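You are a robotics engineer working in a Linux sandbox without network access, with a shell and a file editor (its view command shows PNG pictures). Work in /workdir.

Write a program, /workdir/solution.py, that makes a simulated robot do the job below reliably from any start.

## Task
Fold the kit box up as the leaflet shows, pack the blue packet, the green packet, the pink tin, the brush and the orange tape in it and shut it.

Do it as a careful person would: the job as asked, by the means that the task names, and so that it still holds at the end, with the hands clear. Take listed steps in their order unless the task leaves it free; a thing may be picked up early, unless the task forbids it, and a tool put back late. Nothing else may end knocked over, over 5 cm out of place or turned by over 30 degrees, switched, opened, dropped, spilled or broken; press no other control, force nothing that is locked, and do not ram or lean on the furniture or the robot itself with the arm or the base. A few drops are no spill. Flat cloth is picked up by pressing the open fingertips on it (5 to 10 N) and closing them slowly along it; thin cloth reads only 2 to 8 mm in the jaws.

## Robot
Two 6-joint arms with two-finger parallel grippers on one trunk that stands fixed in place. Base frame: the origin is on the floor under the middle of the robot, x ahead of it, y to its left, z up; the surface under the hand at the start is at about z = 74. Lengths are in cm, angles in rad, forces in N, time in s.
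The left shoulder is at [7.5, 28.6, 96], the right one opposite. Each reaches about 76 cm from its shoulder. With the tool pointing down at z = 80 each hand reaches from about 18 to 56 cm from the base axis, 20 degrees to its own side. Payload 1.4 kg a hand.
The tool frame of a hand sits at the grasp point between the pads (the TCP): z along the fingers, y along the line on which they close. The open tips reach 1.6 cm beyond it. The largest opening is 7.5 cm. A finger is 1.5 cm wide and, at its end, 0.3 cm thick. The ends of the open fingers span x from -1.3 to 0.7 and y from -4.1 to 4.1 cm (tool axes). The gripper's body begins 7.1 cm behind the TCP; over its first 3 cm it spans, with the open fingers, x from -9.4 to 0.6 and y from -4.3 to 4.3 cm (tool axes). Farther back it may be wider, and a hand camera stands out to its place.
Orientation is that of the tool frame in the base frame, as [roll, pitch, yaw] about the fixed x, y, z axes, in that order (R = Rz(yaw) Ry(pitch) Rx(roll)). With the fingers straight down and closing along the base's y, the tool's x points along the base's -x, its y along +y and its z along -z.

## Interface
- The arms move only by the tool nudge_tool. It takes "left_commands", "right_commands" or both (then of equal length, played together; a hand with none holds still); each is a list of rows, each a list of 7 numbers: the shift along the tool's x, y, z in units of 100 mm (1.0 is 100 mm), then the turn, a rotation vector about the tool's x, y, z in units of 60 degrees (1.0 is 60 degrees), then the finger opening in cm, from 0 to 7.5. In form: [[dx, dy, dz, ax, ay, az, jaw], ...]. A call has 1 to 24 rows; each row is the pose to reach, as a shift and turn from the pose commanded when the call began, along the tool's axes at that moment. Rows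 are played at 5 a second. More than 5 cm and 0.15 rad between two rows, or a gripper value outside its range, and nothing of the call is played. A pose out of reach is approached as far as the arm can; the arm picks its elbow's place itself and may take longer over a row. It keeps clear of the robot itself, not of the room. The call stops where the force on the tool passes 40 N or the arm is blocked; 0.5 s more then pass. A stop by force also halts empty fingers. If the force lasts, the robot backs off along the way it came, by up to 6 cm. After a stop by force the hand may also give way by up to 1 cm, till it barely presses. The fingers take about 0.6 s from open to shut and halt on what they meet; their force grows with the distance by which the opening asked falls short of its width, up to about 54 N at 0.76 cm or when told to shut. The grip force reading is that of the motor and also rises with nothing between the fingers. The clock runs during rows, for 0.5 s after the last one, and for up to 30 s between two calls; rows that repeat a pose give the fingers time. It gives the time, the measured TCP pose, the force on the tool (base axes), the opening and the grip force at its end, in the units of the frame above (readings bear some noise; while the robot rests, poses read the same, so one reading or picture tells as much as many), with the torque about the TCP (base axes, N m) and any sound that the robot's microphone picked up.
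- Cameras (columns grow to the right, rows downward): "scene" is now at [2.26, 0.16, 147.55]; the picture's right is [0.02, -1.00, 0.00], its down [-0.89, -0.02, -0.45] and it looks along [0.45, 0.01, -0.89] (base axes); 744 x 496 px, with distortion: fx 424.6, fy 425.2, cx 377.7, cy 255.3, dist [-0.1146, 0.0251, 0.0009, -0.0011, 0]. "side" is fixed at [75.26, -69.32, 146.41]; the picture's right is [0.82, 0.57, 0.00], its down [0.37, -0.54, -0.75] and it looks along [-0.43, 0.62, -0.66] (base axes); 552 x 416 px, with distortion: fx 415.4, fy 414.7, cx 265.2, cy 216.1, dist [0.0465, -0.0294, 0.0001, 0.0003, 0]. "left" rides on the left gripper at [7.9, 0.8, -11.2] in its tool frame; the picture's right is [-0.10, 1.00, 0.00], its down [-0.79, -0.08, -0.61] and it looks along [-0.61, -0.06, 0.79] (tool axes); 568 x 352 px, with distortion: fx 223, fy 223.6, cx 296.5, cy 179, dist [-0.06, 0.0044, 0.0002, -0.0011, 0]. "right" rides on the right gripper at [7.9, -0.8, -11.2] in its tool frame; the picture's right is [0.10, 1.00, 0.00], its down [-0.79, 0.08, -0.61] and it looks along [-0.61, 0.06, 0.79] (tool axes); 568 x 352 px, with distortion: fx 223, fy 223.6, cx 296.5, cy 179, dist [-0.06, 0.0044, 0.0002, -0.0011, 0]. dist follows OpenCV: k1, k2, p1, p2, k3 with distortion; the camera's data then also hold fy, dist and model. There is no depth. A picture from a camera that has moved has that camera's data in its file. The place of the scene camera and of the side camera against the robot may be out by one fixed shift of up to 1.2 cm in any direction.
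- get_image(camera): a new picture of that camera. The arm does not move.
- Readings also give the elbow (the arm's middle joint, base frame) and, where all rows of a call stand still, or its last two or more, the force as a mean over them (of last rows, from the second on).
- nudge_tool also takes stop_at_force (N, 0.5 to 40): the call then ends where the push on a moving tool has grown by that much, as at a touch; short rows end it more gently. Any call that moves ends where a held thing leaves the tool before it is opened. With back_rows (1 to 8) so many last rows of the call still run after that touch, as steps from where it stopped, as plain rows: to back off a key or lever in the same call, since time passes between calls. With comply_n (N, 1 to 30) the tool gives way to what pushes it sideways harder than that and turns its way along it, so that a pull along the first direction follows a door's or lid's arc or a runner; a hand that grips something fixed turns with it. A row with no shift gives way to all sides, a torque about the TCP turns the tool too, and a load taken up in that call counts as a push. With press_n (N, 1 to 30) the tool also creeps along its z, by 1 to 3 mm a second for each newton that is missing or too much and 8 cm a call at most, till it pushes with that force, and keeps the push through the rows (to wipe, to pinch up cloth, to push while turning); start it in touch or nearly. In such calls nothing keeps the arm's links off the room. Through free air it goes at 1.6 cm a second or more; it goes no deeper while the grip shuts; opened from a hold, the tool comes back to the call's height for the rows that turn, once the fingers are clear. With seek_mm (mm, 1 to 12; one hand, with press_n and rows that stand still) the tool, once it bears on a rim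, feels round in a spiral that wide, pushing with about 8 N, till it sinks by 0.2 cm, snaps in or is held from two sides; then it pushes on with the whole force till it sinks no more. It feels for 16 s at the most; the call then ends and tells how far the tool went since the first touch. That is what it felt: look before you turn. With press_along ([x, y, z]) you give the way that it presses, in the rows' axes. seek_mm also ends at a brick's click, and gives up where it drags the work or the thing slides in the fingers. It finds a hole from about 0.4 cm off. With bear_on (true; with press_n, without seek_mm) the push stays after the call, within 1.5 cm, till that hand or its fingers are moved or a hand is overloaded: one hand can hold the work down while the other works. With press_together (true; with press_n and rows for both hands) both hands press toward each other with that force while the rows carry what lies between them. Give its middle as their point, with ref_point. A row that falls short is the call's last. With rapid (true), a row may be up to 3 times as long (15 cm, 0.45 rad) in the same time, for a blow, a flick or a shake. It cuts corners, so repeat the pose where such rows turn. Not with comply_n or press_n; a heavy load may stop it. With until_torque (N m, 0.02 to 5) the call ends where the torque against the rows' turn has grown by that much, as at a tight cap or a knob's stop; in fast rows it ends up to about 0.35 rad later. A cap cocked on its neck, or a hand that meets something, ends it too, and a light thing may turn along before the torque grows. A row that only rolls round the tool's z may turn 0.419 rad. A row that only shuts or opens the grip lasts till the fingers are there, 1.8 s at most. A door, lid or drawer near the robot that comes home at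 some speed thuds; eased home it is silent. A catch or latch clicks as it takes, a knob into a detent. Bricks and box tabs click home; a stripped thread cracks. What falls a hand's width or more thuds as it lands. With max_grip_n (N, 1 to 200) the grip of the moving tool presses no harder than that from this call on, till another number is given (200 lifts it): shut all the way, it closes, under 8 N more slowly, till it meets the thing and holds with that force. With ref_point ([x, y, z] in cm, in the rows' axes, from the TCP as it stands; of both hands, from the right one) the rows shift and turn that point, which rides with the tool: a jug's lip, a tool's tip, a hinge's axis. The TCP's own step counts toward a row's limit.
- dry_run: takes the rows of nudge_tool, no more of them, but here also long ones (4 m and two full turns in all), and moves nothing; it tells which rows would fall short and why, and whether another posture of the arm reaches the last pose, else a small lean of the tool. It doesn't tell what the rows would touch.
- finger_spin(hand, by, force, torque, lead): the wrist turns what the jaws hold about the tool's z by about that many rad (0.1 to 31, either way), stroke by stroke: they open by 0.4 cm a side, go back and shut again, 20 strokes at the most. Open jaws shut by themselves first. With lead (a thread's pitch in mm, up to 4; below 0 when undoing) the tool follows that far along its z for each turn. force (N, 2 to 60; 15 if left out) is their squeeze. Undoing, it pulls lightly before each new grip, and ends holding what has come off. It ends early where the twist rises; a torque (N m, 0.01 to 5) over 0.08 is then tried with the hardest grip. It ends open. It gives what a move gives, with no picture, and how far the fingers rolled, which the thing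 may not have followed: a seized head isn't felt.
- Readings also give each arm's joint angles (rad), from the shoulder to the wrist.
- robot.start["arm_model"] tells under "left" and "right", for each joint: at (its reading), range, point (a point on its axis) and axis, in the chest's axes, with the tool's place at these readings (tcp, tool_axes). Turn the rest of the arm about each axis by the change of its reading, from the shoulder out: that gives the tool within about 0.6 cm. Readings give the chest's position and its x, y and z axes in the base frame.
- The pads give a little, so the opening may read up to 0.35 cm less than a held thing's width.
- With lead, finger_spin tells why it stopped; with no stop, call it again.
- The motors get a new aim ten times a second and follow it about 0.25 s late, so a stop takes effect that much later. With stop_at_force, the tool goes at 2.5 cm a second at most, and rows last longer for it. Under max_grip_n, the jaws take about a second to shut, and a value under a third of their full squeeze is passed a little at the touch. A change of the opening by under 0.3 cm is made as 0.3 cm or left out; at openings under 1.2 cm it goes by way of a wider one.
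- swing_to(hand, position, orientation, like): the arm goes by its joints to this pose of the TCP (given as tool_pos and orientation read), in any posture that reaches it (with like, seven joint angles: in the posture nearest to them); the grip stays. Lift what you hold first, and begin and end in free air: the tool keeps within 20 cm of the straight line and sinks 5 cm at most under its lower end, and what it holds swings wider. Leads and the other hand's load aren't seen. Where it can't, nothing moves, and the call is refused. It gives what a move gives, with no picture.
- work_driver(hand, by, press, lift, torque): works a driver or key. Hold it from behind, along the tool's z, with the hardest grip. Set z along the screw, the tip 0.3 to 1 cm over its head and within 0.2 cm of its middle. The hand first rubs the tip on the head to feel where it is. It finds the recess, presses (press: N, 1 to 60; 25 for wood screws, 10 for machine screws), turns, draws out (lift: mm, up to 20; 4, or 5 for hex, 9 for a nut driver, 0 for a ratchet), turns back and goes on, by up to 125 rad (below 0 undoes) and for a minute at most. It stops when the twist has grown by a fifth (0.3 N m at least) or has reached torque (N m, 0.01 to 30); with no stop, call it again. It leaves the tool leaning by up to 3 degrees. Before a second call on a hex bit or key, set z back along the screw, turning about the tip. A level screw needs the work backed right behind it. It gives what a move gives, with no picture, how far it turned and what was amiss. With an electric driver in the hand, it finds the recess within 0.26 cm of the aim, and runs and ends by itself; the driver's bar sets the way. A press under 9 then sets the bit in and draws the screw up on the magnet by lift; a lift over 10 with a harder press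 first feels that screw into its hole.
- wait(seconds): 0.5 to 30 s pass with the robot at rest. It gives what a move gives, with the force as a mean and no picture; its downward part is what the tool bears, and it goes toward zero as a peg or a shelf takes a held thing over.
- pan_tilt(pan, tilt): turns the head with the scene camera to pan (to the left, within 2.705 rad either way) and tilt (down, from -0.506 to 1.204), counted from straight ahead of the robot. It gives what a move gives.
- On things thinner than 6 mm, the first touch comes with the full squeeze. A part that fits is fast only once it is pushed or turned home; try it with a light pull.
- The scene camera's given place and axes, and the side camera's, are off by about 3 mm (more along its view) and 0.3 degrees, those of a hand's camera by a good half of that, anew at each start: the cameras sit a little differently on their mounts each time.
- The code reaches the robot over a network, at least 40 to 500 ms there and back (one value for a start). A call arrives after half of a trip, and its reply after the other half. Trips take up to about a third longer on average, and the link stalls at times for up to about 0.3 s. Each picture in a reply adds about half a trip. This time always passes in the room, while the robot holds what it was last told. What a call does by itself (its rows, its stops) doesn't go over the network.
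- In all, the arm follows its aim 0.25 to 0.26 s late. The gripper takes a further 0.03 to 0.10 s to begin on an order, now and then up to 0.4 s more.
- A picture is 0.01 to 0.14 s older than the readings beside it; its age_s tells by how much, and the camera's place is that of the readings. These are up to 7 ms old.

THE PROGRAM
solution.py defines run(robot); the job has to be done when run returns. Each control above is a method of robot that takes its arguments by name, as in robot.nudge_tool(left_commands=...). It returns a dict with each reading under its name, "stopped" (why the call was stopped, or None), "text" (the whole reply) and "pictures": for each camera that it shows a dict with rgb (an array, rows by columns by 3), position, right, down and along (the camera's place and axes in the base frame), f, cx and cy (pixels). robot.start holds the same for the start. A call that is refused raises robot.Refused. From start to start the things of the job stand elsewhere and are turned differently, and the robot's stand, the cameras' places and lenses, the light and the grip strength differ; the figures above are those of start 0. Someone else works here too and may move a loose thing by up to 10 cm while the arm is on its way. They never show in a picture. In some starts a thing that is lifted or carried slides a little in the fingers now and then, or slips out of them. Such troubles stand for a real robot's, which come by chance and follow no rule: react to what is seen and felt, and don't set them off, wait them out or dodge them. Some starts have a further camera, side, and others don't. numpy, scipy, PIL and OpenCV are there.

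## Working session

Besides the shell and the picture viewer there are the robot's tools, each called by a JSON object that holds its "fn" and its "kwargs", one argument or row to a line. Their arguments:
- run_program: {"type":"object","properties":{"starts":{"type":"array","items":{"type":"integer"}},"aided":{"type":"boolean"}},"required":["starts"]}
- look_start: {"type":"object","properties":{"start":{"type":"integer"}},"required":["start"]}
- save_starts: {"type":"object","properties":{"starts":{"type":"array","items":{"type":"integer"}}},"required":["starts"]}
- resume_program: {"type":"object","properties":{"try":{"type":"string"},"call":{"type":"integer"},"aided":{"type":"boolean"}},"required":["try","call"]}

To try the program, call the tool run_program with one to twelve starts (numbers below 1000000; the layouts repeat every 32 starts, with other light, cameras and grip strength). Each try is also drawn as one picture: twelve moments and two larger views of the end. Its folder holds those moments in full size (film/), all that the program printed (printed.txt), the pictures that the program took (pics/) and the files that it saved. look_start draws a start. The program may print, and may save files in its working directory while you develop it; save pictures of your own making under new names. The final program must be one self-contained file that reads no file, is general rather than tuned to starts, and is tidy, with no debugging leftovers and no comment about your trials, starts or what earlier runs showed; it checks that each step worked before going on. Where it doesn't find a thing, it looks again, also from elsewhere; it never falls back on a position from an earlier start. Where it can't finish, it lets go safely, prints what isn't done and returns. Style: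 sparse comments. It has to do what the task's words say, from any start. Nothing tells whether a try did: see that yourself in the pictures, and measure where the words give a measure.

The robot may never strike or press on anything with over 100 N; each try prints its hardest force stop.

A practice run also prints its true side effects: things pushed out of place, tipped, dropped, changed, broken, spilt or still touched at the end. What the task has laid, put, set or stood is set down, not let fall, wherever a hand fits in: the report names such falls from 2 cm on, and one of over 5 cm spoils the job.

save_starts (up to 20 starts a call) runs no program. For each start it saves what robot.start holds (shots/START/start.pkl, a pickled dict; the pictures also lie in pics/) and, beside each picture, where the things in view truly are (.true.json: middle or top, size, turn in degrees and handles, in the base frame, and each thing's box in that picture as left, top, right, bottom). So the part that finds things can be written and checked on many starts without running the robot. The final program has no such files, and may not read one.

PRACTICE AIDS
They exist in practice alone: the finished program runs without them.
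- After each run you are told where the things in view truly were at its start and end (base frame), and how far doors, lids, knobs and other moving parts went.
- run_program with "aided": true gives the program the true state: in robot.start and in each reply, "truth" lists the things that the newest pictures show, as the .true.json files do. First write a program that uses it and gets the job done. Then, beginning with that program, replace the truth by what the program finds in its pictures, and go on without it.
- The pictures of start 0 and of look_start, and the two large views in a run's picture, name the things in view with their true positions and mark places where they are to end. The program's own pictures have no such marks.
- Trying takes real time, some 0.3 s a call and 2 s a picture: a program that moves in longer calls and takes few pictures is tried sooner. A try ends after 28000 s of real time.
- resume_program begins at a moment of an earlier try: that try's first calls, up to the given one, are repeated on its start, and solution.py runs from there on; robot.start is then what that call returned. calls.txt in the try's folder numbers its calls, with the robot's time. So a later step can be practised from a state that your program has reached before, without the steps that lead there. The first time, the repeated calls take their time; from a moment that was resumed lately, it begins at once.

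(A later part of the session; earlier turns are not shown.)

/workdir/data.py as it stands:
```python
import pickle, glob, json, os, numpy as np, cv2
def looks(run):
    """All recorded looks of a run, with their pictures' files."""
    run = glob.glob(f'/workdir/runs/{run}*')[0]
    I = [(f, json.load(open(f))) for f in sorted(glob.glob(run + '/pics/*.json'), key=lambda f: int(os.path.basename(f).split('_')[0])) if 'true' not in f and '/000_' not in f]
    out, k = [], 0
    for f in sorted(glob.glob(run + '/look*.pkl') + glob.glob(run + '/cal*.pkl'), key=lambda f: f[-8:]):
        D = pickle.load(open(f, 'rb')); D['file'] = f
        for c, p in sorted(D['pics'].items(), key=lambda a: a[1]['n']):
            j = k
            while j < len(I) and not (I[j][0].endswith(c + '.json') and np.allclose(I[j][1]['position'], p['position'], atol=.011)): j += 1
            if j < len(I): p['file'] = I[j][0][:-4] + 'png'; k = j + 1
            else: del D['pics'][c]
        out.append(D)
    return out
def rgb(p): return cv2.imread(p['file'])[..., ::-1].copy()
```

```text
truly, at the end (base frame, cm): kit box middle [39.4, -5.7, 74.1], turned -3.0 degrees; blue packet middle [34.2, -2.3, 75.2], turned -93.0 degrees; kit box inside top [39.4, -5.5, 74.3], turned -3.0 degrees; green packet middle [44.4, -2.7, 75.2], turned -93.0 degrees; pink tin middle [42.4, -9.2, 75.1], turned 179.0 degrees; brush middle [39.1, -2.2, 75.2], turned 87.0 degrees; orange tape middle [34.3, -8.9, 75.2], turned 6.0 degrees; kit box left front ear middle [31.7, -14.0, 76.7], turned to 89.6 degrees (shut 90.0, open 0.0); kit box wall top middle [38.9, -14.5, 79.3], turned to 86.5 degrees (shut 90.0, open 0.0); kit box front wall middle [38.9, -14.8, 76.7], turned to 89.5 degrees (shut 90.0, open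 0.0); kit box inner wall middle [38.9, -14.1, 76.8], turned to 92.9 degrees (shut 90.0, open 0.0); kit box lid flap middle [38.9, -13.7, 76.7], turned to 85.5 degrees (shut 90.0, open 0.0); kit box right front ear middle [46.1, -14.9, 76.7], turned to 89.6 degrees (shut 90.0, open 0.0); kit box left side middle [29.3, -5.0, 76.7], turned to 89.6 degrees (shut 90.0, open 0.0); kit box left lid wing middle [29.8, -4.6, 77.0], turned to 89.9 degrees (shut 90.0, open 0.0); kit box left back ear middle [32.7, 3.6, 76.7], turned to 89.5 degrees (shut 90.0, open 0.0)
truly, parts that move: kit box left lid wing turns from 90 (shut) to 0 (open) degrees: 0 at the start, 0 to 172 on the way, 89.9 at the end; kit box left back ear turns from 90 (shut) to 0 (open) degrees: 0 at the start, -50.4 to 167.6 on the way, 89.5 at the end; kit box lid turns from 90 (shut) to 0 (open) degrees: 0 at the start, -0.2 to 94.5 on the way, 94 at the end; kit box back wall turns from 90 (shut) to 0 (open) degrees: -0 at the start, -0.7 to 90.5 on the way, 87.7 at the end; kit box left side turns from 90 (shut) to 0 (open) degrees: 0 at the start, 0 to 154.1 on the way, 89.6 at the end; kit box lid flap turns from 90 (shut) to 0 (open) degrees: 0 at the start, 0 to 121.6 on the way, 85.5 at the end; kit box right lid wing turns from 90 (shut) to 0 (open) degrees: 0 at the start, 0 to 172 on the way, 93 at the end; kit box right back ear turns from 90 (shut) to 0 (open) degrees: 0 at the start, -40.8 to 160.8 on the way, 89.7 at the end
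folding the back ear-: the right arm fell short
folding the back ear-: the right arm fell short
The box is folded, packed and shut.

start 174: the program ran to its end; ended at 1790 s after 797 calls; force stops 0; side effects: none; picture: runs/141_start174/film.png
truly, at the start (base frame, cm): kit box middle [48.4, -6.0, 74.1], turned 6.0 degrees; blue packet middle [55.9, -34.0, 74.9], turned -132.0 degrees; kit box inside top [48.3, -5.8, 74.3], turned 6.0 degrees; green packet middle [46.2, -47.1, 74.9], turned -34.0 degrees; pink tin middle [68.1, -36.1, 74.8], turned 173.0 degrees; brush middle [43.4, 50.3, 74.9], turned -57.0 degrees; orange tape middle [42.3, 34.6, 74.9], turned 94.0 degrees; kit box left lid wing middle [34.4, 16.0, 74.1], turned to 0.0 degrees (shut 90.0, open 0.0); kit box left front ear middle [36.9, -19.0, 74.1], turned to -0.0 degrees (shut 90.0, open 0.0); kit box left back ear middle [34.5, 4.3, 74.1], turned to 0.0 degrees (shut 90.0, open 0.0); kit box lid middle [46.1, 16.8, 74.1], turned to 0.0 degrees (shut 90.0, open 0.0); kit box inner wall middle [50.1, -23.4, 74.1], turned to -0.0 degrees (shut 90.0, open 0.0); kit box wall top middle [49.8, -20.6, 74.1], turned to -0.0 degrees (shut 90.0, open 0.0); kit box front wall middle [49.5, -17.7, 74.1], turned to -0.0 degrees (shut 90.0, open 0.0); kit box back wall middle [47.2, 5.6, 74.1], turned to -0.0 degrees (shut 90.0, open 0.0); kit box left side middle [35.7, -7.3, 74.1], turned to 0.0 degrees (shut 90.0, open 0.0)
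truly, at the end (base frame, cm): kit box middle [45.2, -9.8, 74.1], turned 6.0 degrees; blue packet middle [39.1, -6.1, 75.2], turned -83.0 degrees; kit box inside top [45.2, -9.6, 74.3], turned 6.0 degrees; green packet middle [49.3, -5.5, 75.2], turned -83.0 degrees; pink tin middle [48.7, -12.3, 75.1], turned -83.0 degrees; brush middle [44.6, -6.8, 75.2], turned 98.0 degrees; orange tape middle [40.7, -13.6, 75.2], turned 27.0 degrees; kit box left front ear middle [38.9, -19.3, 76.7], turned to 89.6 degrees (shut 90.0, open 0.0); kit box wall top middle [46.1, -18.6, 79.3], turned to 88.9 degrees (shut 90.0, open 0.0); kit box front wall middle [46.2, -18.9, 76.7], turned to 89.5 degrees (shut 90.0, open 0.0); kit box inner wall middle [46.1, -18.3, 76.8], turned to 91.6 degrees (shut 90.0, open 0.0); kit box left side middle [35.1, -10.9, 76.7], turned to 89.6 degrees (shut 90.0, open 0.0); kit box lid flap middle [46.0, -17.8, 76.6], turned to 84.1 degrees (shut 90.0, open 0.0); kit box left lid wing middle [35.5, -10.4, 77.0], turned to 89.7 degrees (shut 90.0, open 0.0); kit box lid middle [45.1, -9.1, 79.0], turned to 94.2 degrees (shut 90.0, open 0.0); kit box right front ear middle [53.3, -17.8, 76.7], turned to 89.6 degrees (shut 90.0, open 0.0)
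truly, parts that move: kit box left lid wing turns from 90 (shut) to 0 (open) degrees: 0 at the start, 0 to 172 on the way, 89.7 at the end; kit box left front ear turns from 90 (shut) to 0 (open) degrees: -0 at the start, -38.8 to 167.8 on the way, 89.6 at the end; kit box left back ear turns from 90 (shut) to 0 (open) degrees: 0 at the start, -38.7 to 165.5 on the way, 89.8 at the end; kit box lid turns from 90 (shut) to 0 (open) degrees: 0 at the start, -0.2 to 94.5 on the way, 94.2 at the end; kit box inner wall turns from 90 (shut) to 0 (open) degrees: -0 at the start, -0.3 to 123.5 on the way, 91.6 at the end; kit box wall top turns from 90 (shut) to 0 (open) degrees: -0 at the start, -2.6 to 88.9 on the way, 88.9 at the end; kit box front wall turns from 90 (shut) to 0 (open) degrees: -0 at the start, -1 to 92.1 on the way, 89.5 at the end; kit box back wall turns from 90 (shut) to 0 (open) degrees: -0 at the start, -1 to 90.5 on the way, 87.7 at the end
folding the wing-: the panel is not between the fingers
folding the wing-: the left arm stopped in row 9 (left hand): the held thing left the tool; the commanded pose is now the measured one
The box is folded, packed and shut.

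start 175: the program ran to its end; ended at 1496 s after 738 calls; force stops 2, the hardest at 40 N; side effects: none; picture: runs/141_start175/film.png
truly, at the start (base frame, cm): kit box middle [42.2, -1.3, 74.1], turned -22.0 degrees; blue packet middle [33.6, -26.2, 74.9], turned 51.0 degrees; kit box inside top [42.3, -1.1, 74.3], turned -22.0 degrees; green packet middle [45.7, -33.4, 74.9], turned 141.0 degrees; pink tin middle [54.9, -23.4, 74.8], turned -99.0 degrees; brush middle [40.8, 37.8, 74.9], turned -5.0 degrees; orange tape middle [50.8, 57.0, 74.9], turned 40.0 degrees; kit box wall top middle [36.9, -14.9, 74.1], turned to -0.0 degrees (shut 90.0, open 0.0); kit box inner wall middle [35.8, -17.5, 74.1], turned to -0.0 degrees (shut 90.0, open 0.0); kit box front wall middle [37.9, -12.2, 74.1], turned to -0.0 degrees (shut 90.0, open 0.0); kit box left back ear middle [34.7, 14.3, 74.1], turned to 0.0 degrees (shut 90.0, open 0.0); kit box left lid wing middle [39.9, 24.7, 74.1], turned to 0.0 degrees (shut 90.0, open 0.0); kit box left front ear middle [26.1, -7.5, 74.1], turned to -0.0 degrees (shut 90.0, open 0.0); kit box right front ear middle [49.7, -16.8, 74.1], turned to -0.0 degrees (shut 90.0, open 0.0); kit box back wall middle [46.5, 9.7, 74.1], turned to -0.0 degrees (shut 90.0, open 0.0); kit box left side middle [30.4, 3.4, 74.1], turned to 0.0 degrees (shut 90.0, open 0.0)
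truly, at the end (base frame, cm): kit box middle [38.3, -0.7, 74.1], turned 6.0 degrees; blue packet middle [32.0, 2.4, 75.2], turned 96.0 degrees; kit box inside top [38.3, -0.6, 74.3], turned 6.0 degrees; green packet middle [42.4, 3.1, 75.2], turned -84.0 degrees; pink tin middle [41.4, -3.3, 75.1], turned -8.0 degrees; brush middle [37.6, 4.0, 75.2], turned -84.0 degrees; orange tape middle [34.2, -4.5, 75.2], turned -106.0 degrees; kit box left front ear middle [32.0, -10.3, 76.7], turned to 89.6 degrees (shut 90.0, open 0.0); kit box left back ear middle [30.1, 7.3, 76.7], turned to 89.5 degrees (shut 90.0, open 0.0); kit box back wall middle [37.4, 8.5, 76.7], turned to 87.6 degrees (shut 90.0, open 0.0); kit box wall top middle [39.2, -9.5, 79.3], turned to 88.8 degrees (shut 90.0, open 0.0); kit box front wall middle [39.2, -9.9, 76.7], turned to 89.5 degrees (shut 90.0, open 0.0); kit box inner wall middle [39.2, -9.2, 76.8], turned to 91.2 degrees (shut 90.0, open 0.0); kit box lid flap middle [39.1, -8.7, 76.6], turned to 84.8 degrees (shut 90.0, open 0.0)
truly, parts that move: kit box wall top turns from 90 (shut) to 0 (open) degrees: -0 at the start, -1.5 to 89.3 on the way, 88.8 at the end; kit box inner wall turns from 90 (shut) to 0 (open) degrees: -0 at the start, -0.1 to 133 on the way, 91.2 at the end; kit box front wall turns from 90 (shut) to 0 (open) degrees: -0 at the start, -0.7 to 90.7 on the way, 89.5 at the end; kit box left back ear turns from 90 (shut) to 0 (open) degrees: 0 at the start, -55.6 to 168 on the way, 89.5 at the end; kit box left lid wing turns from 90 (shut) to 0 (open) degrees: 0 at the start, 0 to 172 on the way, 89.5 at the end; kit box left front ear turns from 90 (shut) to 0 (open) degrees: -0 at the start, -55.6 to 167.2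 on the way, 89.6 at the end; kit box right front ear turns from 90 (shut) to 0 (open) degrees: -0 at the start, -37.7 to 167.8 on the way, 89.6 at the end; kit box back wall turns from 90 (shut) to 0 (open) degrees: -0 at the start, -27.9 to 90.5 on the way, 87.6 at the end
folding the side-: the right arm stopped in row 1 (right hand): the force on the tool passed its limit at 40 N (the readings are from after the stop); the commanded pose is now the measured one
rolling the front wall over: the right arm stopped in row 8 (left hand): the force on the tool passed its limit at 40 N (the readings are from after the stop); the commanded pose is now the measured one
The box is folded, packed and shut.

start 176: the program ran to its end; ended at 1594 s after 810 calls; force stops 2, the hardest at 40 N; side effects: none; picture: runs/141_start176/film.png
truly, at the start (base frame, cm): kit box middle [50.7, -9.7, 74.1], turned 23.0 degrees; blue packet middle [42.8, -36.9, 74.9], turned -142.0 degrees; kit box inside top [50.6, -9.6, 74.3], turned 23.0 degrees; green packet middle [78.0, -31.6, 74.9], turned 78.0 degrees; pink tin middle [52.1, -37.9, 74.8], turned 66.0 degrees; brush middle [57.2, 32.4, 74.9], turned 28.0 degrees; orange tape middle [46.0, 47.1, 74.9], turned 151.0 degrees; kit box left side middle [39.0, -14.7, 74.1], turned to 0.0 degrees (shut 90.0, open 0.0); kit box left back ear middle [34.4, -4.0, 74.1], turned to 0.0 degrees (shut 90.0, open 0.0); kit box left front ear middle [43.6, -25.5, 74.1], turned to -0.0 degrees (shut 90.0, open 0.0); kit box left lid wing middle [30.8, 7.1, 74.1], turned to 0.0 degrees (shut 90.0, open 0.0); kit box lid flap middle [37.5, 21.2, 74.1], turned to 0.0 degrees (shut 90.0, open 0.0); kit box back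 wall middle [46.1, 1.0, 74.1], turned to -0.0 degrees (shut 90.0, open 0.0); kit box front wall middle [55.3, -20.5, 74.1], turned to -0.0 degrees (shut 90.0, open 0.0); kit box wall top middle [56.4, -23.2, 74.1], turned to -0.0 degrees (shut 90.0, open 0.0); kit box lid middle [41.7, 11.3, 74.1], turned to -0.0 degrees (shut 90.0, open 0.0)
truly, at the end (base frame, cm): kit box middle [44.3, -9.5, 74.1], turned 4.0 degrees; blue packet middle [38.1, -6.0, 75.2], turned -83.0 degrees; kit box inside top [44.3, -9.3, 74.3], turned 4.0 degrees; green packet middle [48.6, -5.4, 75.2], turned 93.0 degrees; pink tin middle [47.9, -12.1, 75.1], turned 174.0 degrees; brush middle [43.1, -6.0, 75.2], turned -87.0 degrees; orange tape middle [39.7, -13.0, 75.2], turned -2.0 degrees; kit box left front ear middle [37.8, -18.9, 76.7], turned to 89.6 degrees (shut 90.0, open 0.0); kit box wall top middle [45.0, -18.3, 79.3], turned to 90.0 degrees (shut 90.0, open 0.0); kit box front wall middle [45.0, -18.7, 76.7], turned to 89.5 degrees (shut 90.0, open 0.0); kit box inner wall middle [44.9, -18.0, 76.7], turned to 90.1 degrees (shut 90.0, open 0.0); kit box lid flap middle [44.9, -17.5, 76.6], turned to 84.6 degrees (shut 90.0, open 0.0); kit box left side middle [34.2, -10.3, 76.7], turned to 89.6 degrees (shut 90.0, open 0.0); kit box left lid wing middle [34.6, -9.8, 77.0], turned to 89.8 degrees (shut 90.0, open 0.0); kit box lid middle [44.2, -8.8, 79.0], turned to 94.2 degrees (shut 90.0, open 0.0); kit box right front ear middle [52.2, -17.8, 76.7], turned to 89.6 degrees (shut 90.0, open 0.0)
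truly, parts that move: kit box left side turns from 90 (shut) to 0 (open) degrees: 0 at the start, 0 to 152.8 on the way, 89.6 at the end; kit box left back ear turns from 90 (shut) to 0 (open) degrees: 0 at the start, -46 to 164.1 on the way, 89.7 at the end; kit box left front ear turns from 90 (shut) to 0 (open) degrees: -0 at the start, -46.1 to 168.2 on the way, 89.6 at the end; kit box left lid wing turns from 90 (shut) to 0 (open) degrees: 0 at the start, 0 to 172 on the way, 89.8 at the end; kit box lid flap turns from 90 (shut) to 0 (open) degrees: 0 at the start, 0 to 119.6 on the way, 84.6 at the end; kit box back wall turns from 90 (shut) to 0 (open) degrees: -0 at the start, -3.4 to 90.5 on the way, 87.7 at the end; kit box front wall turns from 90 (shut) to 0 (open) degrees: -0 at the start, -0.9 to 92.9 on the way, 89.5 at the end; kit box wall top turns from 90 (shut) to 0 (open) degrees: -0 at the start, -2.6 to 90.4 on the way, 90 at the end
rolling the front wall over: the right arm stopped in row 2 (right hand): the force on the tool passed its limit at 40 N (the readings are from after the stop); the commanded pose is now the measured one
folding the wing-: the left arm stopped in row 11 (left hand): the force on the tool passed its limit at 40 N (the readings are from after the stop); the commanded pose is now the measured one
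The box is folded, packed and shut.

start 178: the program ran to its end; ended at 1598 s after 724 calls; force stops 0; side effects: none; picture: runs/141_start178/film.png
truly, at the start (base frame, cm): kit box middle [40.2, -3.6, 74.1], turned 16.0 degrees; blue packet middle [24.1, -26.6, 74.9], turned -81.0 degrees; kit box inside top [40.2, -3.4, 74.3], turned 16.0 degrees; green packet middle [34.3, -30.2, 74.9], turned 39.0 degrees; pink tin middle [49.5, -36.7, 74.8], turned -128.0 degrees; brush middle [39.4, 52.6, 74.9], turned 119.0 degrees; orange tape middle [33.6, 38.5, 74.9], turned 54.0 degrees; kit box left front ear middle [31.3, -18.4, 74.1], turned to -0.0 degrees (shut 90.0, open 0.0); kit box wall top middle [44.3, -17.6, 74.1], turned to -0.0 degrees (shut 90.0, open 0.0); kit box front wall middle [43.5, -14.9, 74.1], turned to -0.0 degrees (shut 90.0, open 0.0); kit box inner wall middle [45.1, -20.3, 74.1], turned to -0.0 degrees (shut 90.0, open 0.0); kit box left side middle [28.0, -7.1, 74.1], turned to 0.0 degrees (shut 90.0, open 0.0); kit box lid flap middle [30.8, 28.7, 74.1], turned to 0.0 degrees (shut 90.0, open 0.0); kit box right front ear middle [55.7, -11.3, 74.1], turned to -0.0 degrees (shut 90.0, open 0.0); kit box left back ear middle [24.8, 4.1, 74.1], turned to 0.0 degrees (shut 90.0, open 0.0); kit box right side middle [52.4, 0.0, 74.1], turned to 0.0 degrees (shut 90.0, open 0.0)
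truly, at the end (base frame, cm): kit box middle [41.8, -3.5, 74.1], turned 3.0 degrees; blue packet middle [36.1, 0.2, 75.2], turned 94.0 degrees; kit box inside top [41.8, -3.4, 74.3], turned 3.0 degrees; green packet middle [46.1, 0.6, 75.2], turned 94.0 degrees; pink tin middle [44.9, -6.1, 75.1], turned -26.0 degrees; brush middle [41.5, -0.1, 75.2], turned -89.0 degrees; orange tape middle [37.6, -7.2, 75.2], turned -86.0 degrees; kit box left front ear middle [35.0, -12.7, 76.7], turned to 89.6 degrees (shut 90.0, open 0.0); kit box wall top middle [42.2, -12.4, 79.3], turned to 90.1 degrees (shut 90.0, open 0.0); kit box front wall middle [42.2, -12.7, 76.7], turned to 89.4 degrees (shut 90.0, open 0.0); kit box inner wall middle [42.2, -12.0, 76.7], turned to 89.1 degrees (shut 90.0, open 0.0); kit box lid flap middle [42.2, -11.5, 76.9], turned to 86.6 degrees (shut 90.0, open 0.0); kit box left side middle [31.7, -4.0, 76.7], turned to 89.6 degrees (shut 90.0, open 0.0); kit box left back ear middle [34.1, 5.0, 76.7], turned to 89.4 degrees (shut 90.0, open 0.0); kit box left lid wing middle [32.1, -3.6, 77.1], turned to 90.3 degrees (shut 90.0, open 0.0); kit box right front ear middle [49.4, -12.0, 76.7], turned to 89.6 degrees (shut 90.0, open 0.0)
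truly, parts that move: kit box left front ear turns from 90 (shut) to 0 (open) degrees: -0 at the start, -45.3 to 167.9 on the way, 89.6 at the end; kit box wall top turns from 90 (shut) to 0 (open) degrees: -0 at the start, -1.8 to 91.4 on the way, 90.1 at the end; kit box front wall turns from 90 (shut) to 0 (open) degrees: -0 at the start, -0.6 to 91 on the way, 89.4 at the end; kit box inner wall turns from 90 (shut) to 0 (open) degrees: -0 at the start, -0 to 122.9 on the way, 89.1 at the end; kit box left side turns from 90 (shut) to 0 (open) degrees: 0 at the start, 0 to 152.6 on the way, 89.6 at the end; kit box lid flap turns from 90 (shut) to 0 (open) degrees: 0 at the start, 0 to 128.4 on the way, 86.6 at the end; kit box right front ear turns from 90 (shut) to 0 (open) degrees: -0 at the start, -32.3 to 167.4 on the way, 89.6 at the end; kit box left back ear turns from 90 (shut) to 0 (open) degrees: 0 at the start, -45.3 to 168 on the way, 89.4 at the end
shutting the lid: the right arm stopped in row 14 (right hand): the held thing left the tool; the commanded pose is now the measured one
The box is folded, packed and shut.

start 179: the program ran to its end; ended at 1615 s after 714 calls; force stops 1, the hardest at 40 N; side effects: none; picture: runs/141_start179/film.png
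truly, at the start (base frame, cm): kit box middle [47.2, 6.2, 74.1], turned -17.0 degrees; blue packet middle [58.7, -28.4, 74.9], turned 77.0 degrees; kit box inside top [47.2, 6.4, 74.3], turned -17.0 degrees; green packet middle [46.3, -24.4, 74.9], turned -53.0 degrees; pink tin middle [36.5, -24.3, 74.8], turned -107.0 degrees; brush middle [46.0, 51.7, 74.9], turned 100.0 degrees; orange tape middle [34.9, 36.3, 74.9], turned 3.0 degrees; kit box left back ear middle [38.4, 21.1, 74.1], turned to 0.0 degrees (shut 90.0, open 0.0); kit box left side middle [35.0, 9.9, 74.1], turned to 0.0 degrees (shut 90.0, open 0.0); kit box left lid wing middle [42.7, 31.9, 74.1], turned to 0.0 degrees (shut 90.0, open 0.0); kit box back wall middle [50.6, 17.5, 74.1], turned to -0.0 degrees (shut 90.0, open 0.0); kit box lid middle [53.8, 28.2, 74.1], turned to 0.0 degrees (shut 90.0, open 0.0); kit box left front ear middle [31.6, -1.4, 74.1], turned to -0.0 degrees (shut 90.0, open 0.0); kit box front wall middle [43.8, -5.0, 74.1], turned to -0.0 degrees (shut 90.0, open 0.0); kit box lid flap middle [56.9, 38.5, 74.1], turned to 0.0 degrees (shut 90.0, open 0.0); kit box right back ear middle [62.7, 13.7, 74.1], turned to 0.0 degrees (shut 90.0, open 0.0)
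truly, at the end (base frame, cm): kit box middle [37.4, -5.4, 74.1], turned 2.0 degrees; blue packet middle [31.2, -2.3, 75.2], turned 93.0 degrees; kit box inside top [37.3, -5.2, 74.3], turned 2.0 degrees; green packet middle [41.9, -1.5, 75.2], turned 92.0 degrees; pink tin middle [40.2, -8.9, 75.1], turned -93.0 degrees; brush middle [37.1, -2.3, 75.2], turned -90.0 degrees; orange tape middle [33.2, -8.8, 76.1], turned -177.0 degrees; kit box left front ear middle [30.4, -14.4, 76.7], turned to 89.6 degrees (shut 90.0, open 0.0); kit box wall top middle [37.6, -14.2, 79.3], turned to 87.1 degrees (shut 90.0, open 0.0); kit box front wall middle [37.6, -14.5, 76.7], turned to 89.5 degrees (shut 90.0, open 0.0); kit box inner wall middle [37.6, -13.9, 76.8], turned to 93.4 degrees (shut 90.0, open 0.0); kit box lid flap middle [37.6, -13.4, 76.6], turned to 84.3 degrees (shut 90.0, open 0.0); kit box right front ear middle [44.8, -14.0, 76.7], turned to 89.6 degrees (shut 90.0, open 0.0); kit box left side middle [27.2, -5.6, 76.7], turned to 89.6 degrees (shut 90.0, open 0.0); kit box left lid wing middle [27.6, -5.2, 77.0], turned to 89.0 degrees (shut 90.0, open 0.0); kit box lid middle [37.3, -4.6, 79.0], turned to 94.0 degrees (shut 90.0, open 0.0)
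truly, parts that move: kit box left back ear turns from 90 (shut) to 0 (open) degrees: 0 at the start, -54.5 to 167.4 on the way, 89.9 at the end; kit box left side turns from 90 (shut) to 0 (open) degrees: 0 at the start, 0 to 155.3 on the way, 89.6 at the end; kit box left lid wing turns from 90 (shut) to 0 (open) degrees: 0 at the start, 0 to 172 on the way, 89 at the end; kit box back wall turns from 90 (shut) to 0 (open) degrees: -0 at the start, -3.1 to 90.5 on the way, 87.7 at the end; kit box lid turns from 90 (shut) to 0 (open) degrees: 0 at the start, -1.8 to 94.2 on the way, 94 at the end; kit box left front ear turns from 90 (shut) to 0 (open) degrees: -0 at the start, -54.9 to 168 on the way, 89.6 at the end; kit box front wall turns from 90 (shut) to 0 (open) degrees: -0 at the start, -0.7 to 90.7 on the way, 89.5 at the end; kit box lid flap turns from 90 (shut) to 0 (open) degrees: 0 at the start, 0 to 118.7 on the way, 84.3 at the end
folding the side-: the left arm stopped in row 1 (left hand): the force on the tool passed its limit at 40 N (the readings are from after the stop); the commanded pose is now the measured one
The box is folded, packed and shut.
```

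```bash
cd /workdir; cp solution.py /tmp/final_B.py; cp -r src /tmp/src_141; cat runs/141_start167/printed.txt; wc -l runs/141_start167/calls.txt; ls runs/141_start167/pics | tail -60; ls runs/141_start167/film
```

```text
shutting the lid: the lid has fallen back
shutting the lid: the lid has fallen back
shutting the lid: the lid has fallen back
shutting the lid: the lid has fallen back
Stopped: shutting the lid is not done. Not done: shutting the lid.
866 runs/141_start167/calls.txt
779_left.json
779_left.png
787_scene.json
787_scene.png
788_right.json
788_right.png
797_scene.json
797_scene.png
799_scene.json
799_scene.png
800_right.json
800_right.png
807_scene.json
807_scene.png
808_right.json
808_right.png
814_scene.json
814_scene.png
815_right.json
815_right.png
817_scene.json
817_scene.png
818_right.json
818_right.png
823_scene.json
823_scene.png
824_left.json
824_left.png
832_scene.json
832_scene.png
833_right.json
833_right.png
842_scene.json
842_scene.png
845_scene.json
845_scene.png
846_right.json
846_right.png
853_scene.json
853_scene.png
854_right.json
854_right.png
861_scene.json
861_scene.png
862_right.json
862_right.png
864_scene.json
864_scene.png
865_right.json
865_right.png
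870_scene.json
870_scene.png
871_left.json
871_left.png
879_scene.json
879_scene.png
880_right.json
880_right.png
889_scene.json
889_scene.png
00_0s.png
01_663s.png
02_1141s.png
03_1282s.png
04_1377s.png
05_1614s.png
06_1678s.png
07_1765s.png
08_1838s.png
09_1899s.png
10_1989s.png
11_2014s.png
```

View /workdir/runs/141_start167/film.png

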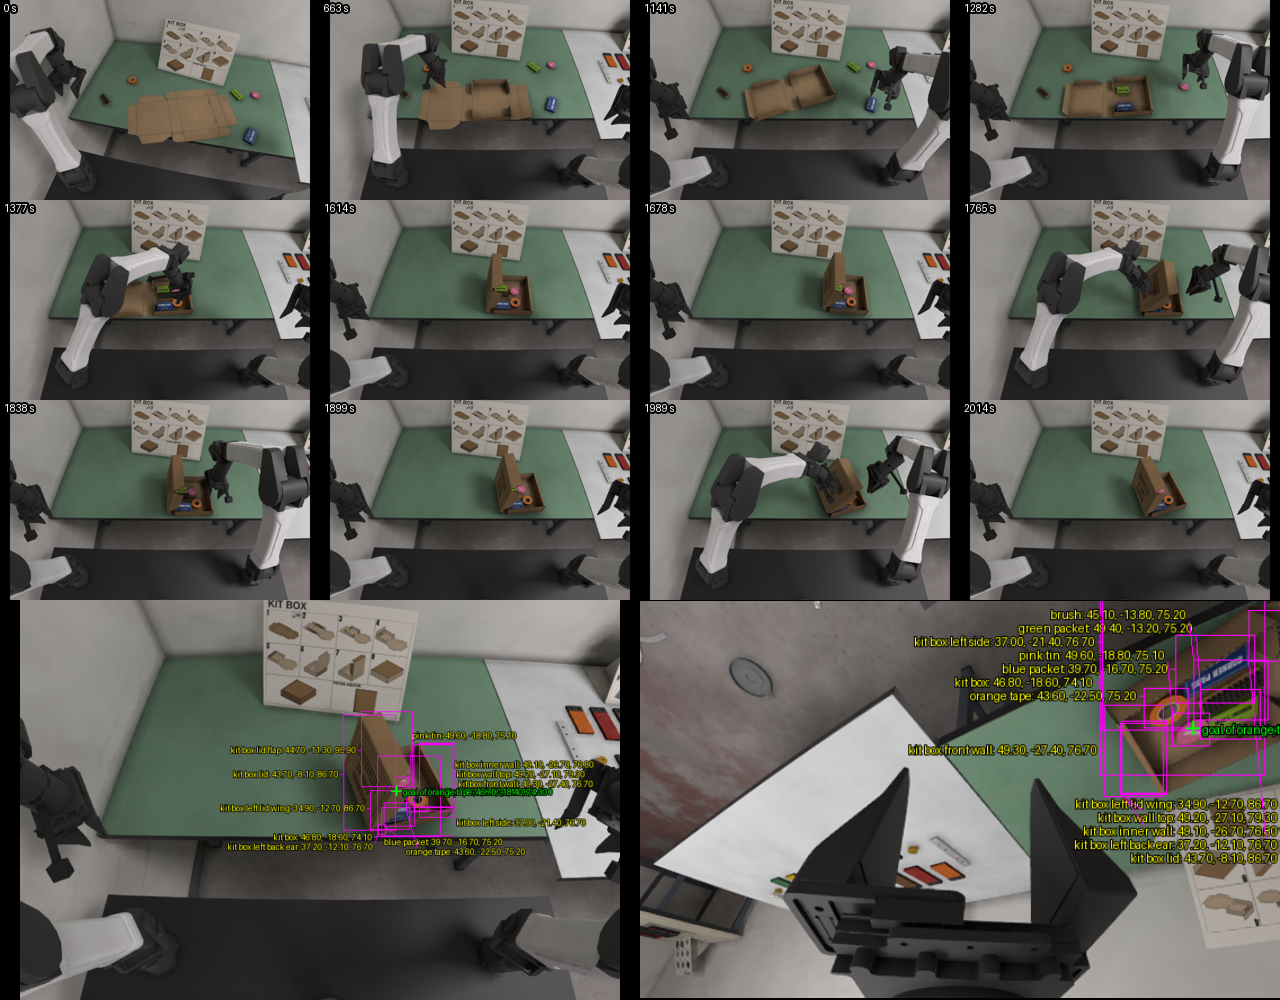

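```bash
cd /workdir; cat /tmp/mt.py; sed -n '660,790p' runs/141_start167/calls.txt | cut -c1-170; ls runs/141_start167/pics | grep png | awk -F_ '$1>=660' | tr '\n' ' '
```

```text
import sys,glob,cv2,numpy as np,pickle
sys.path.insert(0,'/tmp'); sys.path.insert(0,'/workdir')
import data
run,out=sys.argv[1:3]; ims=[]
L={int(D['file'][-8:-4]):D for D in data.looks(run)}
for a in sys.argv[3:]:
    cam,n=a.split(':'); n=int(n); k=min(L,key=lambda k:abs(k-n)); P=L[k]['pics']
    c='scene' if cam=='s' else [c for c in P if c!='scene'][0]
    im=np.ascontiguousarray(data.rgb(P[c])[...,::-1]); im=cv2.resize(im,(744,496)); cv2.putText(im,f'{c} {k}',(5,15),0,.5,(0,0,255),1); ims.append(im)
while len(ims)%2: ims.append(ims[0]*0)
cv2.imwrite(f'/workdir/v/{out}.png',np.vstack([np.hstack(ims[i:i+2]) for i in range(0,len(ims),2)]))
660 1520.3 s get_image
661 1520.9 s get_image
662 1527.4 s nudge_tool
663 1530.5 s nudge_tool
664 1532.6 s nudge_tool
665 1536.6 s nudge_tool
666 1537.0 s get_image
667 1537.6 s get_image
668 1541.2 s nudge_tool
669 1544.5 s nudge_tool
670 1546.3 s nudge_tool
671 1549.4 s nudge_tool
672 1550.8 s nudge_tool
673 1553.1 s nudge_tool
674 1554.5 s nudge_tool
675 1555.0 s get_image
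676 1555.5 s get_image
677 1562.1 s nudge_tool
678 1564.7 s nudge_tool
679 1566.5 s nudge_tool
680 1569.9 s nudge_tool
681 1570.2 s get_image
682 1570.9 s get_image
683 1576.7 s nudge_tool
684 1578.6 s nudge_tool
685 1579.9 s nudge_tool
686 1581.2 s nudge_tool
687 1582.5 s nudge_tool
688 1583.9 s nudge_tool
689 1585.2 s nudge_tool
690 1586.6 s nudge_tool
691 1588.0 s nudge_tool
692 1589.9 s nudge_tool
693 1591.3 s nudge_tool
694 1592.8 s nudge_tool
695 1594.1 s nudge_tool
696 1595.5 s nudge_tool
697 1600.1 s nudge_tool
698 1602.0 s nudge_tool
699 1605.1 s nudge_tool
700 1608.5 s nudge_tool
701 1613.3 s nudge_tool
702 1613.6 s get_image
703 1619.1 s nudge_tool
704 1619.5 s get_image
705 1620.0 s get_image
706 1625.6 s nudge_tool
707 1628.7 s nudge_tool
708 1630.9 s nudge_tool
709 1634.8 s nudge_tool
710 1635.1 s get_image
711 1635.7 s get_image
712 1639.3 s nudge_tool
713 1641.7 s nudge_tool
714 1643.5 s nudge_tool
715 1646.6 s nudge_tool
716 1648.8 s nudge_tool
717 1651.2 s nudge_tool
718 1652.7 s nudge_tool
719 1653.0 s get_image
720 1653.5 s get_image
721 1659.3 s nudge_tool
722 1661.2 s nudge_tool
723 1663.7 s nudge_tool
724 1665.0 s nudge_tool
725 1666.7 s nudge_tool
726 1669.1 s nudge_tool
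727 1674.6 s nudge_tool
728 1677.3 s nudge_tool
729 1677.6 s get_image
730 1684.5 s nudge_tool
731 1684.8 s get_image
732 1685.4 s get_image
733 1691.6 s nudge_tool
734 1694.8 s nudge_tool
735 1698.9 s nudge_tool
736 1702.9 s nudge_tool
737 1705.9 s nudge_tool
738 1713.0 s nudge_tool
739 1713.5 s get_image
740 1714.1 s get_image
741 1717.0 s nudge_tool
742 1721.0 s nudge_tool
743 1722.3 s nudge_tool
744 1725.3 s nudge_tool
745 1728.0 s nudge_tool
746 1728.5 s get_image
747 1729.0 s get_image
748 1731.8 s nudge_tool
749 1732.1 s get_image
750 1732.7 s get_image
751 1738.7 s nudge_tool
752 1742.0 s nudge_tool
753 1744.0 s nudge_tool
754 1747.6 s nudge_tool
755 1748.0 s get_image
756 1748.5 s get_image
757 1752.1 s nudge_tool
758 1754.4 s nudge_tool
759 1756.2 s nudge_tool
760 1759.3 s nudge_tool
761 1761.0 s nudge_tool
762 1763.2 s nudge_tool
763 1764.7 s nudge_tool
764 1765.0 s get_image
765 1765.6 s get_image
766 1769.8 s nudge_tool
767 1771.8 s nudge_tool
768 1774.2 s nudge_tool
769 1775.6 s nudge_tool
770 1777.3 s nudge_tool
771 1779.7 s nudge_tool
772 1784.9 s nudge_tool
773 1787.4 s nudge_tool
774 1787.8 s get_image
775 1794.7 s nudge_tool
776 1795.0 s get_image
777 1795.7 s get_image
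778 1801.5 s nudge_tool
779 1804.6 s nudge_tool
780 1808.6 s nudge_tool
781 1812.7 s nudge_tool
782 1815.8 s nudge_tool
783 1823.3 s nudge_tool
784 1823.7 s get_image
785 1824.2 s get_image
786 1827.3 s nudge_tool
787 1831.3 s nudge_tool
788 1832.6 s nudge_tool
789 1834.9 s nudge_tool
790 1837.6 s nudge_tool
681_scene.png 683_scene.png 684_right.png 689_scene.png 690_left.png 698_scene.png 699_right.png 704_scene.png 705_left.png 725_scene.png 727_scene.png 728_right.png 733_scene.png 734_left.png 742_scene.png 743_right.png 752_scene.png 754_scene.png 755_right.png 762_scene.png 763_right.png 769_scene.png 770_right.png 772_scene.png 773_right.png 778_scene.png 779_left.png 787_scene.png 788_right.png 797_scene.png 799_scene.png 800_right.png 807_scene.png 808_right.png 814_scene.png 815_right.png 817_scene.png 818_right.png 823_scene.png 824_left.png 832_scene.png 833_right.png 842_scene.png 845_scene.png 846_right.png 853_scene.png 854_right.png 861_scene.png 862_right.png 864_scene.png 865_right.png 870_scene.png 871_left.png 879_scene.png 880_right.png 889_scene.png 
```

```bash
cd /workdir; grep -n "def lift_stroke" -B22 -A110 src/g_strokes.py; cat src/d_box.py
```

```text
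224-    panel = PANELS[name]
225-    t, flip, rock = grid(np.linspace(-5, 5, 3), (1, -1), np.arange(-30, 31, 15))
226-    slope = 90. if name == 'front' else (box.angle[name] + 88) / 2
227-    out = spin(panel.axis, slope * DEG) @ panel.out
228-    return panel.crease + along(t, panel.axis) + 2.8 * out - (name == 'front') * .35 * panel.out, rolled(panel, slope - 90, rock, flip), rock
229-
230-
231-def lid_point(back, slope, reach, inward=0., across=0.):
232-    """A point so far along the lid from its hinge and so far from its middle plane."""
233-    return (PANELS['back'].crease + 5.05 * heading(back) + along(reach, heading(slope)) + along(inward, heading(slope + 90))
234-            + along(across, EX))
235-
236-
237-def lid_end(box):
238-    return lid_point(box.angle['back'], box.angle['back'] + box.angle['lid'], 17.35)
239-
240-
241-def scoop(lean, turn=0.):
242-    """The tool leans back from the lid, with the fingers' straight edge toward it."""
243-    return spin(EX, -lean * DEG) @ spin(EZ, turn * DEG) @ frame(-EZ, -EY)
244-
245-
246:def lift_stroke(box):
247-    """Take a wing lightly, so that it can turn between the pads, and lift the lid with it."""
248-    side, reach, first, last, top = grid((1, -1), (7.5, 9.5), (-15, 0), (0, 10, 20, 30), (66, 76, 86))
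249-    back, slope = box.angle['back'], box.angle['back'] + box.angle['lid']
250-    tilt = side * (np.where(side > 0, box.angle['wing+'], box.angle['wing-']) - 90)
251-
252-    def at(share, load=0., jaw=0., away=0.):
253-        angle = slope + (top - slope) * share
254-        R = spin(EX, (first + (last - first) * share) * DEG) @ frame(-EZ, EY)
255-        tip = lid_point(back + .9 * (angle - slope), angle, reach, 2.2, 9.7 * side - 2.2 * np.sin(tilt * DEG))
256-        return key(tip - away * R[:, :, 2], R, jaw, load * (lid_point(0, angle, .8, 1) - lid_point(0, angle, 0)))
257-
258-    keys = [at(0, 0, 4., 5), at(0, 0, 4.), at(0)] + [at(k, 2 + 1.5 * k) for k in (.2, .4, .6, .8, 1)]
259-    keys += [at(.7, 1), at(.4), at(.4, 0, 3.), at(.4, 0, 3., 6)]
260-    return Stroke(keys, (86 - top) / 8 + np.exp((top - last - 62) / 4) + abs(first) / 30, 1, top=top)
261-
262-
263-def push_stroke(box):
264-    """The shut fingers reach under the lid's end and push it over, till it is two thirds shut."""
265-    t, first_lean, last_turn, last_lean = grid((-5, 0, 5), (25, 32, 40), (-80, -55, -30, 0, 30, 55, 80), (15, 25, 35))
266-    first = vec(box.angle['back'], box.angle['lid'])
267-    upright = vec(118, 0) + max(29, first[1]) * vec(-1, 1)
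268-    depth = np.clip((lid_end(box)[2] - 1.8) / np.cos(first_lean * DEG), 1.5, 3.5)
269-
270-    def at(back, lid, push=0., down=0., gap=0., lift=0.):
271-        slope = back + lid
272-        share = np.clip((slope - 45) / 100, 0, 1)
273-        lean = first_lean + (last_lean - first_lean) * share
274-        deep = depth + (5.5 - depth) * min(1., 1.5 * share) + max(0., slope - 118) / 10
275-        R = scoop(lean, last_turn * share)
276-        under = lid_point(back, slope, 17.35, -.15, t) + along(deep, R[:, :, 2])
277-        corner = np.where((slope < 90 - lean)[:, None], under, lid_point(back, slope, 17.35 - deep, -.15, t))
278-        tip = corner - along(.65 * np.clip(4 * R[:, :, 0] @ heading(slope + 90), -1, 1), R[:, :, 0])
279-        inward = -heading(slope) * np.clip((115 - slope) / 30, 0, 3) * (push > 0)
280-        return key(tip + gap * EY + lift * EZ, R, 0., push * heading(slope + 90) + inward - down * EZ)
281-
282-    keys = [at(*first, gap=5, lift=6), at(*first, gap=5), at(*first, .1)]
283-    keys += [at(*(first + (upright - first) * k), 1.5 + k) for k in (.2, .4, .6, .8, 1)] + [at(*upright, 2.4)]
284-    keys += [at(89, 46, 2.5, .5), at(89, 58, 2.5, 1), at(89, 58, gap=5, lift=4)]
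285-    return Stroke(keys, abs(t) / 20 + abs(last_turn) / 120 + (40 - first_lean) / 15 + (35 - last_lean) / 60, 1)
286-
287-
288-def clasp_stroke():
289-    """In step with the push: hold the front wall, then lean out of the flap's way, still backing the wall, and leave."""
290-    t, flip, rock = grid((-5, 0, 5), (1, -1), np.arange(-20, 21, 10))
291-    R = rolled(PANELS['front'], 0 * t, rock, flip)
292-    tip = vec(0, -8.8, 2.8) + along(t, EX)
293-    keys = [key(tip + 6 * EZ, R, 3.), key(tip, R, 3.), key(tip, R)] + [key(tip, R, 0, -12 * EZ, -50 * EX)] * 5
294-    lean = spin(EX, 30 * DEG)
295-    tip, R = vec(0, -9.1, 3.3) + along(t, EX) + 1.05 * lean @ EY, lean @ R
296-    keys += [key(tip, R, 2.1)] * 2 + [key(tip + 4 * lean @ EZ - EY, R, 2.1), key(tip + 5 * EZ - 7 * EY, R, 2.1)]
297-    return Stroke(keys, abs(t) / 15 + abs(rock) / 20, -1)
298-
299-
300-def cap_stroke(start, flap):
301-    """The open fingers straddle the lid's end: one bends the flap in behind the front wall, the other presses the lid home."""
302-    t, flip, rock, jaw = grid((-5, 0, 5), (1, -1), np.arange(-24, 25, 8), (4.4, 5.))
303-    rest, reach, taken = min(flap, 90.), 3.15, max(64., start + 2)
304-
305-    def astride(touch, end, lean, force, lift):
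306-        middle = touch + along(end * jaw / 2, heading(lean)) + along(.65 * abs(np.sin(rock * DEG)) + lift, EZ)
307-        return key(middle + along(t, EX), rolled(PANELS['front'], -lean, rock, flip), jaw, force, cross(touch - middle, force))
308-
309-    def bending(lid, flap, down=2., lift=0.):
310-        slope, normal = 88 + lid, heading(178 + lid + flap)
311-        lean = np.arcsin(reach * np.sin(flap * DEG) / jaw) / DEG + slope - 180
312-        touch = lid_point(88, slope, 17.35) + reach * heading(slope + flap) - CARD / 2 * normal
313-        return astride(touch, 1, lean, (flap - rest) * .45 / reach * normal - down * EZ, lift)
314-
315-    def pressing(lid, lean, down, lift=0.):
316-        return astride(lid_point(88, 88 + lid, 14, -CARD / 2), -1, lean + 0 * t, -down * EZ, lift)
317-
318-    keys = [bending(start, rest, 0, 5), bending(start, rest, 0, 2), bending(taken, rest)]
319-    keys += [bending(taken + (70 - taken) * k, rest + (108 - rest) * k, 1.) for k in (1 / 3, 2 / 3, 1)] + [bending(76, 106), bending(81, 101)]
320-    keys += [pressing(86, 12, 6), pressing(92, -5, 16), pressing(92, -5, 0), pressing(92, -5, 0, 7)]
321-    return Stroke(keys, abs(t) / 15 + abs(rock) / 20, -1)
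322-
323-
324-def prop_stroke():
325-    """The shut fingers stand on the table against the back wall."""
326-    t, flip, rock, lean = grid((-4, 0, 4), (1, -1), np.arange(-24, 25, 8), (12, 19))
327-    R = rolled(PANELS['front'], lean, rock, flip)
328-    tip = along(t, EX) + 9.7 * EY + along(.65 * abs(np.sin(rock * DEG)), EZ)
329-    keys = [key(tip + vec(0, 4, 9), R), key(tip + vec(0, 2.5, 1), R), key(tip + .7 * EZ, R), key(tip, R, 0, -18 * EZ)]
330-    return Stroke(keys + [key(tip, R), key(tip + vec(0, 3, 8), R)], abs(t) / 15 + abs(rock) / 20, 1)

# ---------------------------------------------------------------- the box

# Box frame: u across, v from the front wall toward the lid, z up from the table.
CARD = .3


def sprung(angle):
    """Where a crease comes to rest after it was folded so far."""
    return .6 * (angle - 20)


def both_sides(half):
    return half + [(-u, v) for u, v in half[::-1]]


def panel_table():
    """name: parent, middle of the crease, outward direction, outline; all as the blank lies flat."""
    table = {
        'base': (None, (0, 0), (0, 1), both_sides([(10.15, -9.15), (10.15, 9.15)])),
        'front': ('base', (0, -9.15), (0, -1), both_sides([(10.2, -14.2), (10.2, -9.15)])),
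        'top': ('front', (0, -14.2), (0, -1), both_sides([(9.85, -14.9), (9.85, -14.2)])),
        'inner': ('top', (0, -14.9), (0, -1), both_sides([(9.55, -19.82), (9.85, -14.9)])),
        'back': ('base', (0, 9.15), (0, 1), both_sides([(10.2, 9.15), (10.2, 14.2)])),
        'lid': ('back', (0, 14.2), (0, 1), both_sides([(9.7, 14.2), (9.7, 31.55)])),
        'flap': ('lid', (0, 31.55), (0, 1), both_sides([(9.4, 31.55), (8.15, 35.92)]))}
    ear = [(10.5, 8.8), (15.05, 8.8), (15.05, 12.8), (13.9, 14.7), (10.5, 14.7)]
    wing = [(9.7, 15.), (11.6, 16.05), (13.1, 18.), (14.05, 19.6), (14.05, 29.5), (9.7, 31.05)]
    for s, tag in ((1, '+'), (-1, '-')):
        def mirrored(points, t=1):
            return [(s * u, t * v) for u, v in points][::s * t]
        table['side' + tag] = 'base', (10.15 * s, 0), (s, 0), mirrored([(10.15, -8.8), (15.2, -8.8), (15.2, 8.8), (10.15, 8.8)])
        table['front ear' + tag] = 'side' + tag, (12.8 * s, -8.8), (0, -1), mirrored(ear, -1)
        table['back ear' + tag] = 'side' + tag, (12.8 * s, 8.8), (0, 1), mirrored(ear)
        table['wing' + tag] = 'lid', (9.7 * s, 24.5), (s, 0), mirrored(wing)
    return table


class Panel:
    def __init__(self, parent, crease, out, outline):
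        self.parent, self.crease, self.out = parent, vec(*crease, CARD / 2), vec(*out, 0)
        self.axis = cross(self.out, EZ)
        self.corners = np.array([(u, v, CARD / 2) for u, v in outline])
        self.length = ((self.corners - self.crease) @ self.out).max()
        self.rim = np.vstack([np.linspace(a, b, int(norm(b - a) / 1.2) + 1, endpoint=False)
                              for a, b in zip(self.corners, np.roll(self.corners, -1, 0))])


PANELS = {name: Panel(*row) for name, row in panel_table().items()}


def panel_frames(angle):
    """For each panel the motion (R, t) that takes it from lying flat to its place in the box frame."""
    frames = {'base': (np.eye(3), np.zeros(3))}
    for name, panel in PANELS.items():
        if panel.parent:
            Q, (R, t) = rotv(along(angle[name] * DEG, panel.axis)), frames[panel.parent]
            frames[name] = R @ Q, t + turned(R, panel.crease - Q @ panel.crease)
    return frames


def placement(pose):
    return rotv(EZ * pose[2]), vec(pose[0], pose[1], TABLE)


def family(name):
    return [name] + [n for child, panel in PANELS.items() if panel.parent == name for n in family(child)]


class Box:
    def __init__(self, pose):
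        self.pose = np.array(pose, float)
        self.angle = dict.fromkeys(PANELS, 0.)

    def angles(self):
        return np.array([list(self.angle.values())])

    def rims(self, skip=()):
        """Points on the panels' outlines, in the box frame."""
        return np.vstack([PANELS[n].rim[:0 if n in skip else None] @ R.T + t for n, (R, t) in panel_frames(self.angle).items()])

    def raised(self, skip=()):
        points = self.rims(skip)
        return points[points[:, 2] > 1.2]

    def world(self, points, pose=None):
        R, t = placement(self.pose if pose is None else pose)
        return points @ R.T + t

    def local(self, points):
        R, t = placement(self.pose)
        return (points - t) @ R
```

```bash
cd /workdir; cat > /tmp/mp.py <<'E'
import sys,glob,cv2,numpy as np
run,out=sys.argv[1:3]; ims=[]
for a in sys.argv[3:]:
    f=glob.glob(f'/workdir/runs/{run}/pics/{a}_*.png')[0]
    im=cv2.imread(f)
    if 'scene' in f: im=im[70:330,220:610]
    im=cv2.resize(im,(600,400),interpolation=cv2.INTER_CUBIC); im=np.clip(255*(im/255.)**.7,0,255).astype(np.uint8)
    cv2.putText(im,f.split('/')[-1],(5,15),0,.5,(0,0,255),1); ims.append(im)
while len(ims)%3: ims.append(ims[0]*0)
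cv2.imwrite(f'/workdir/v/{out}.png',np.vstack([np.hstack(ims[i:i+3]) for i in range(0,len(ims),3)]))
E
python3 /tmp/mp.py 141_start167 a 681 683 684 689 690 698 699 704 705 725 727 742; cat runs/141_start167/pics/704_scene.json | head -40
```

```text
{"position": [2.48, 0.01, 147.75], "right": [0.0014, -1.0, 0.0], "down": [-0.8777, -0.0012, -0.4793], "along": [0.4793, 0.0007, -0.8777], "f": 405.0, "cx": 377.7, "cy": 255.3, "fy": 405.5, "dist": [-0.1146, 0.0251, 0.0009, -0.0011, 0], "model": "radial", "age_s": 0.101}
```

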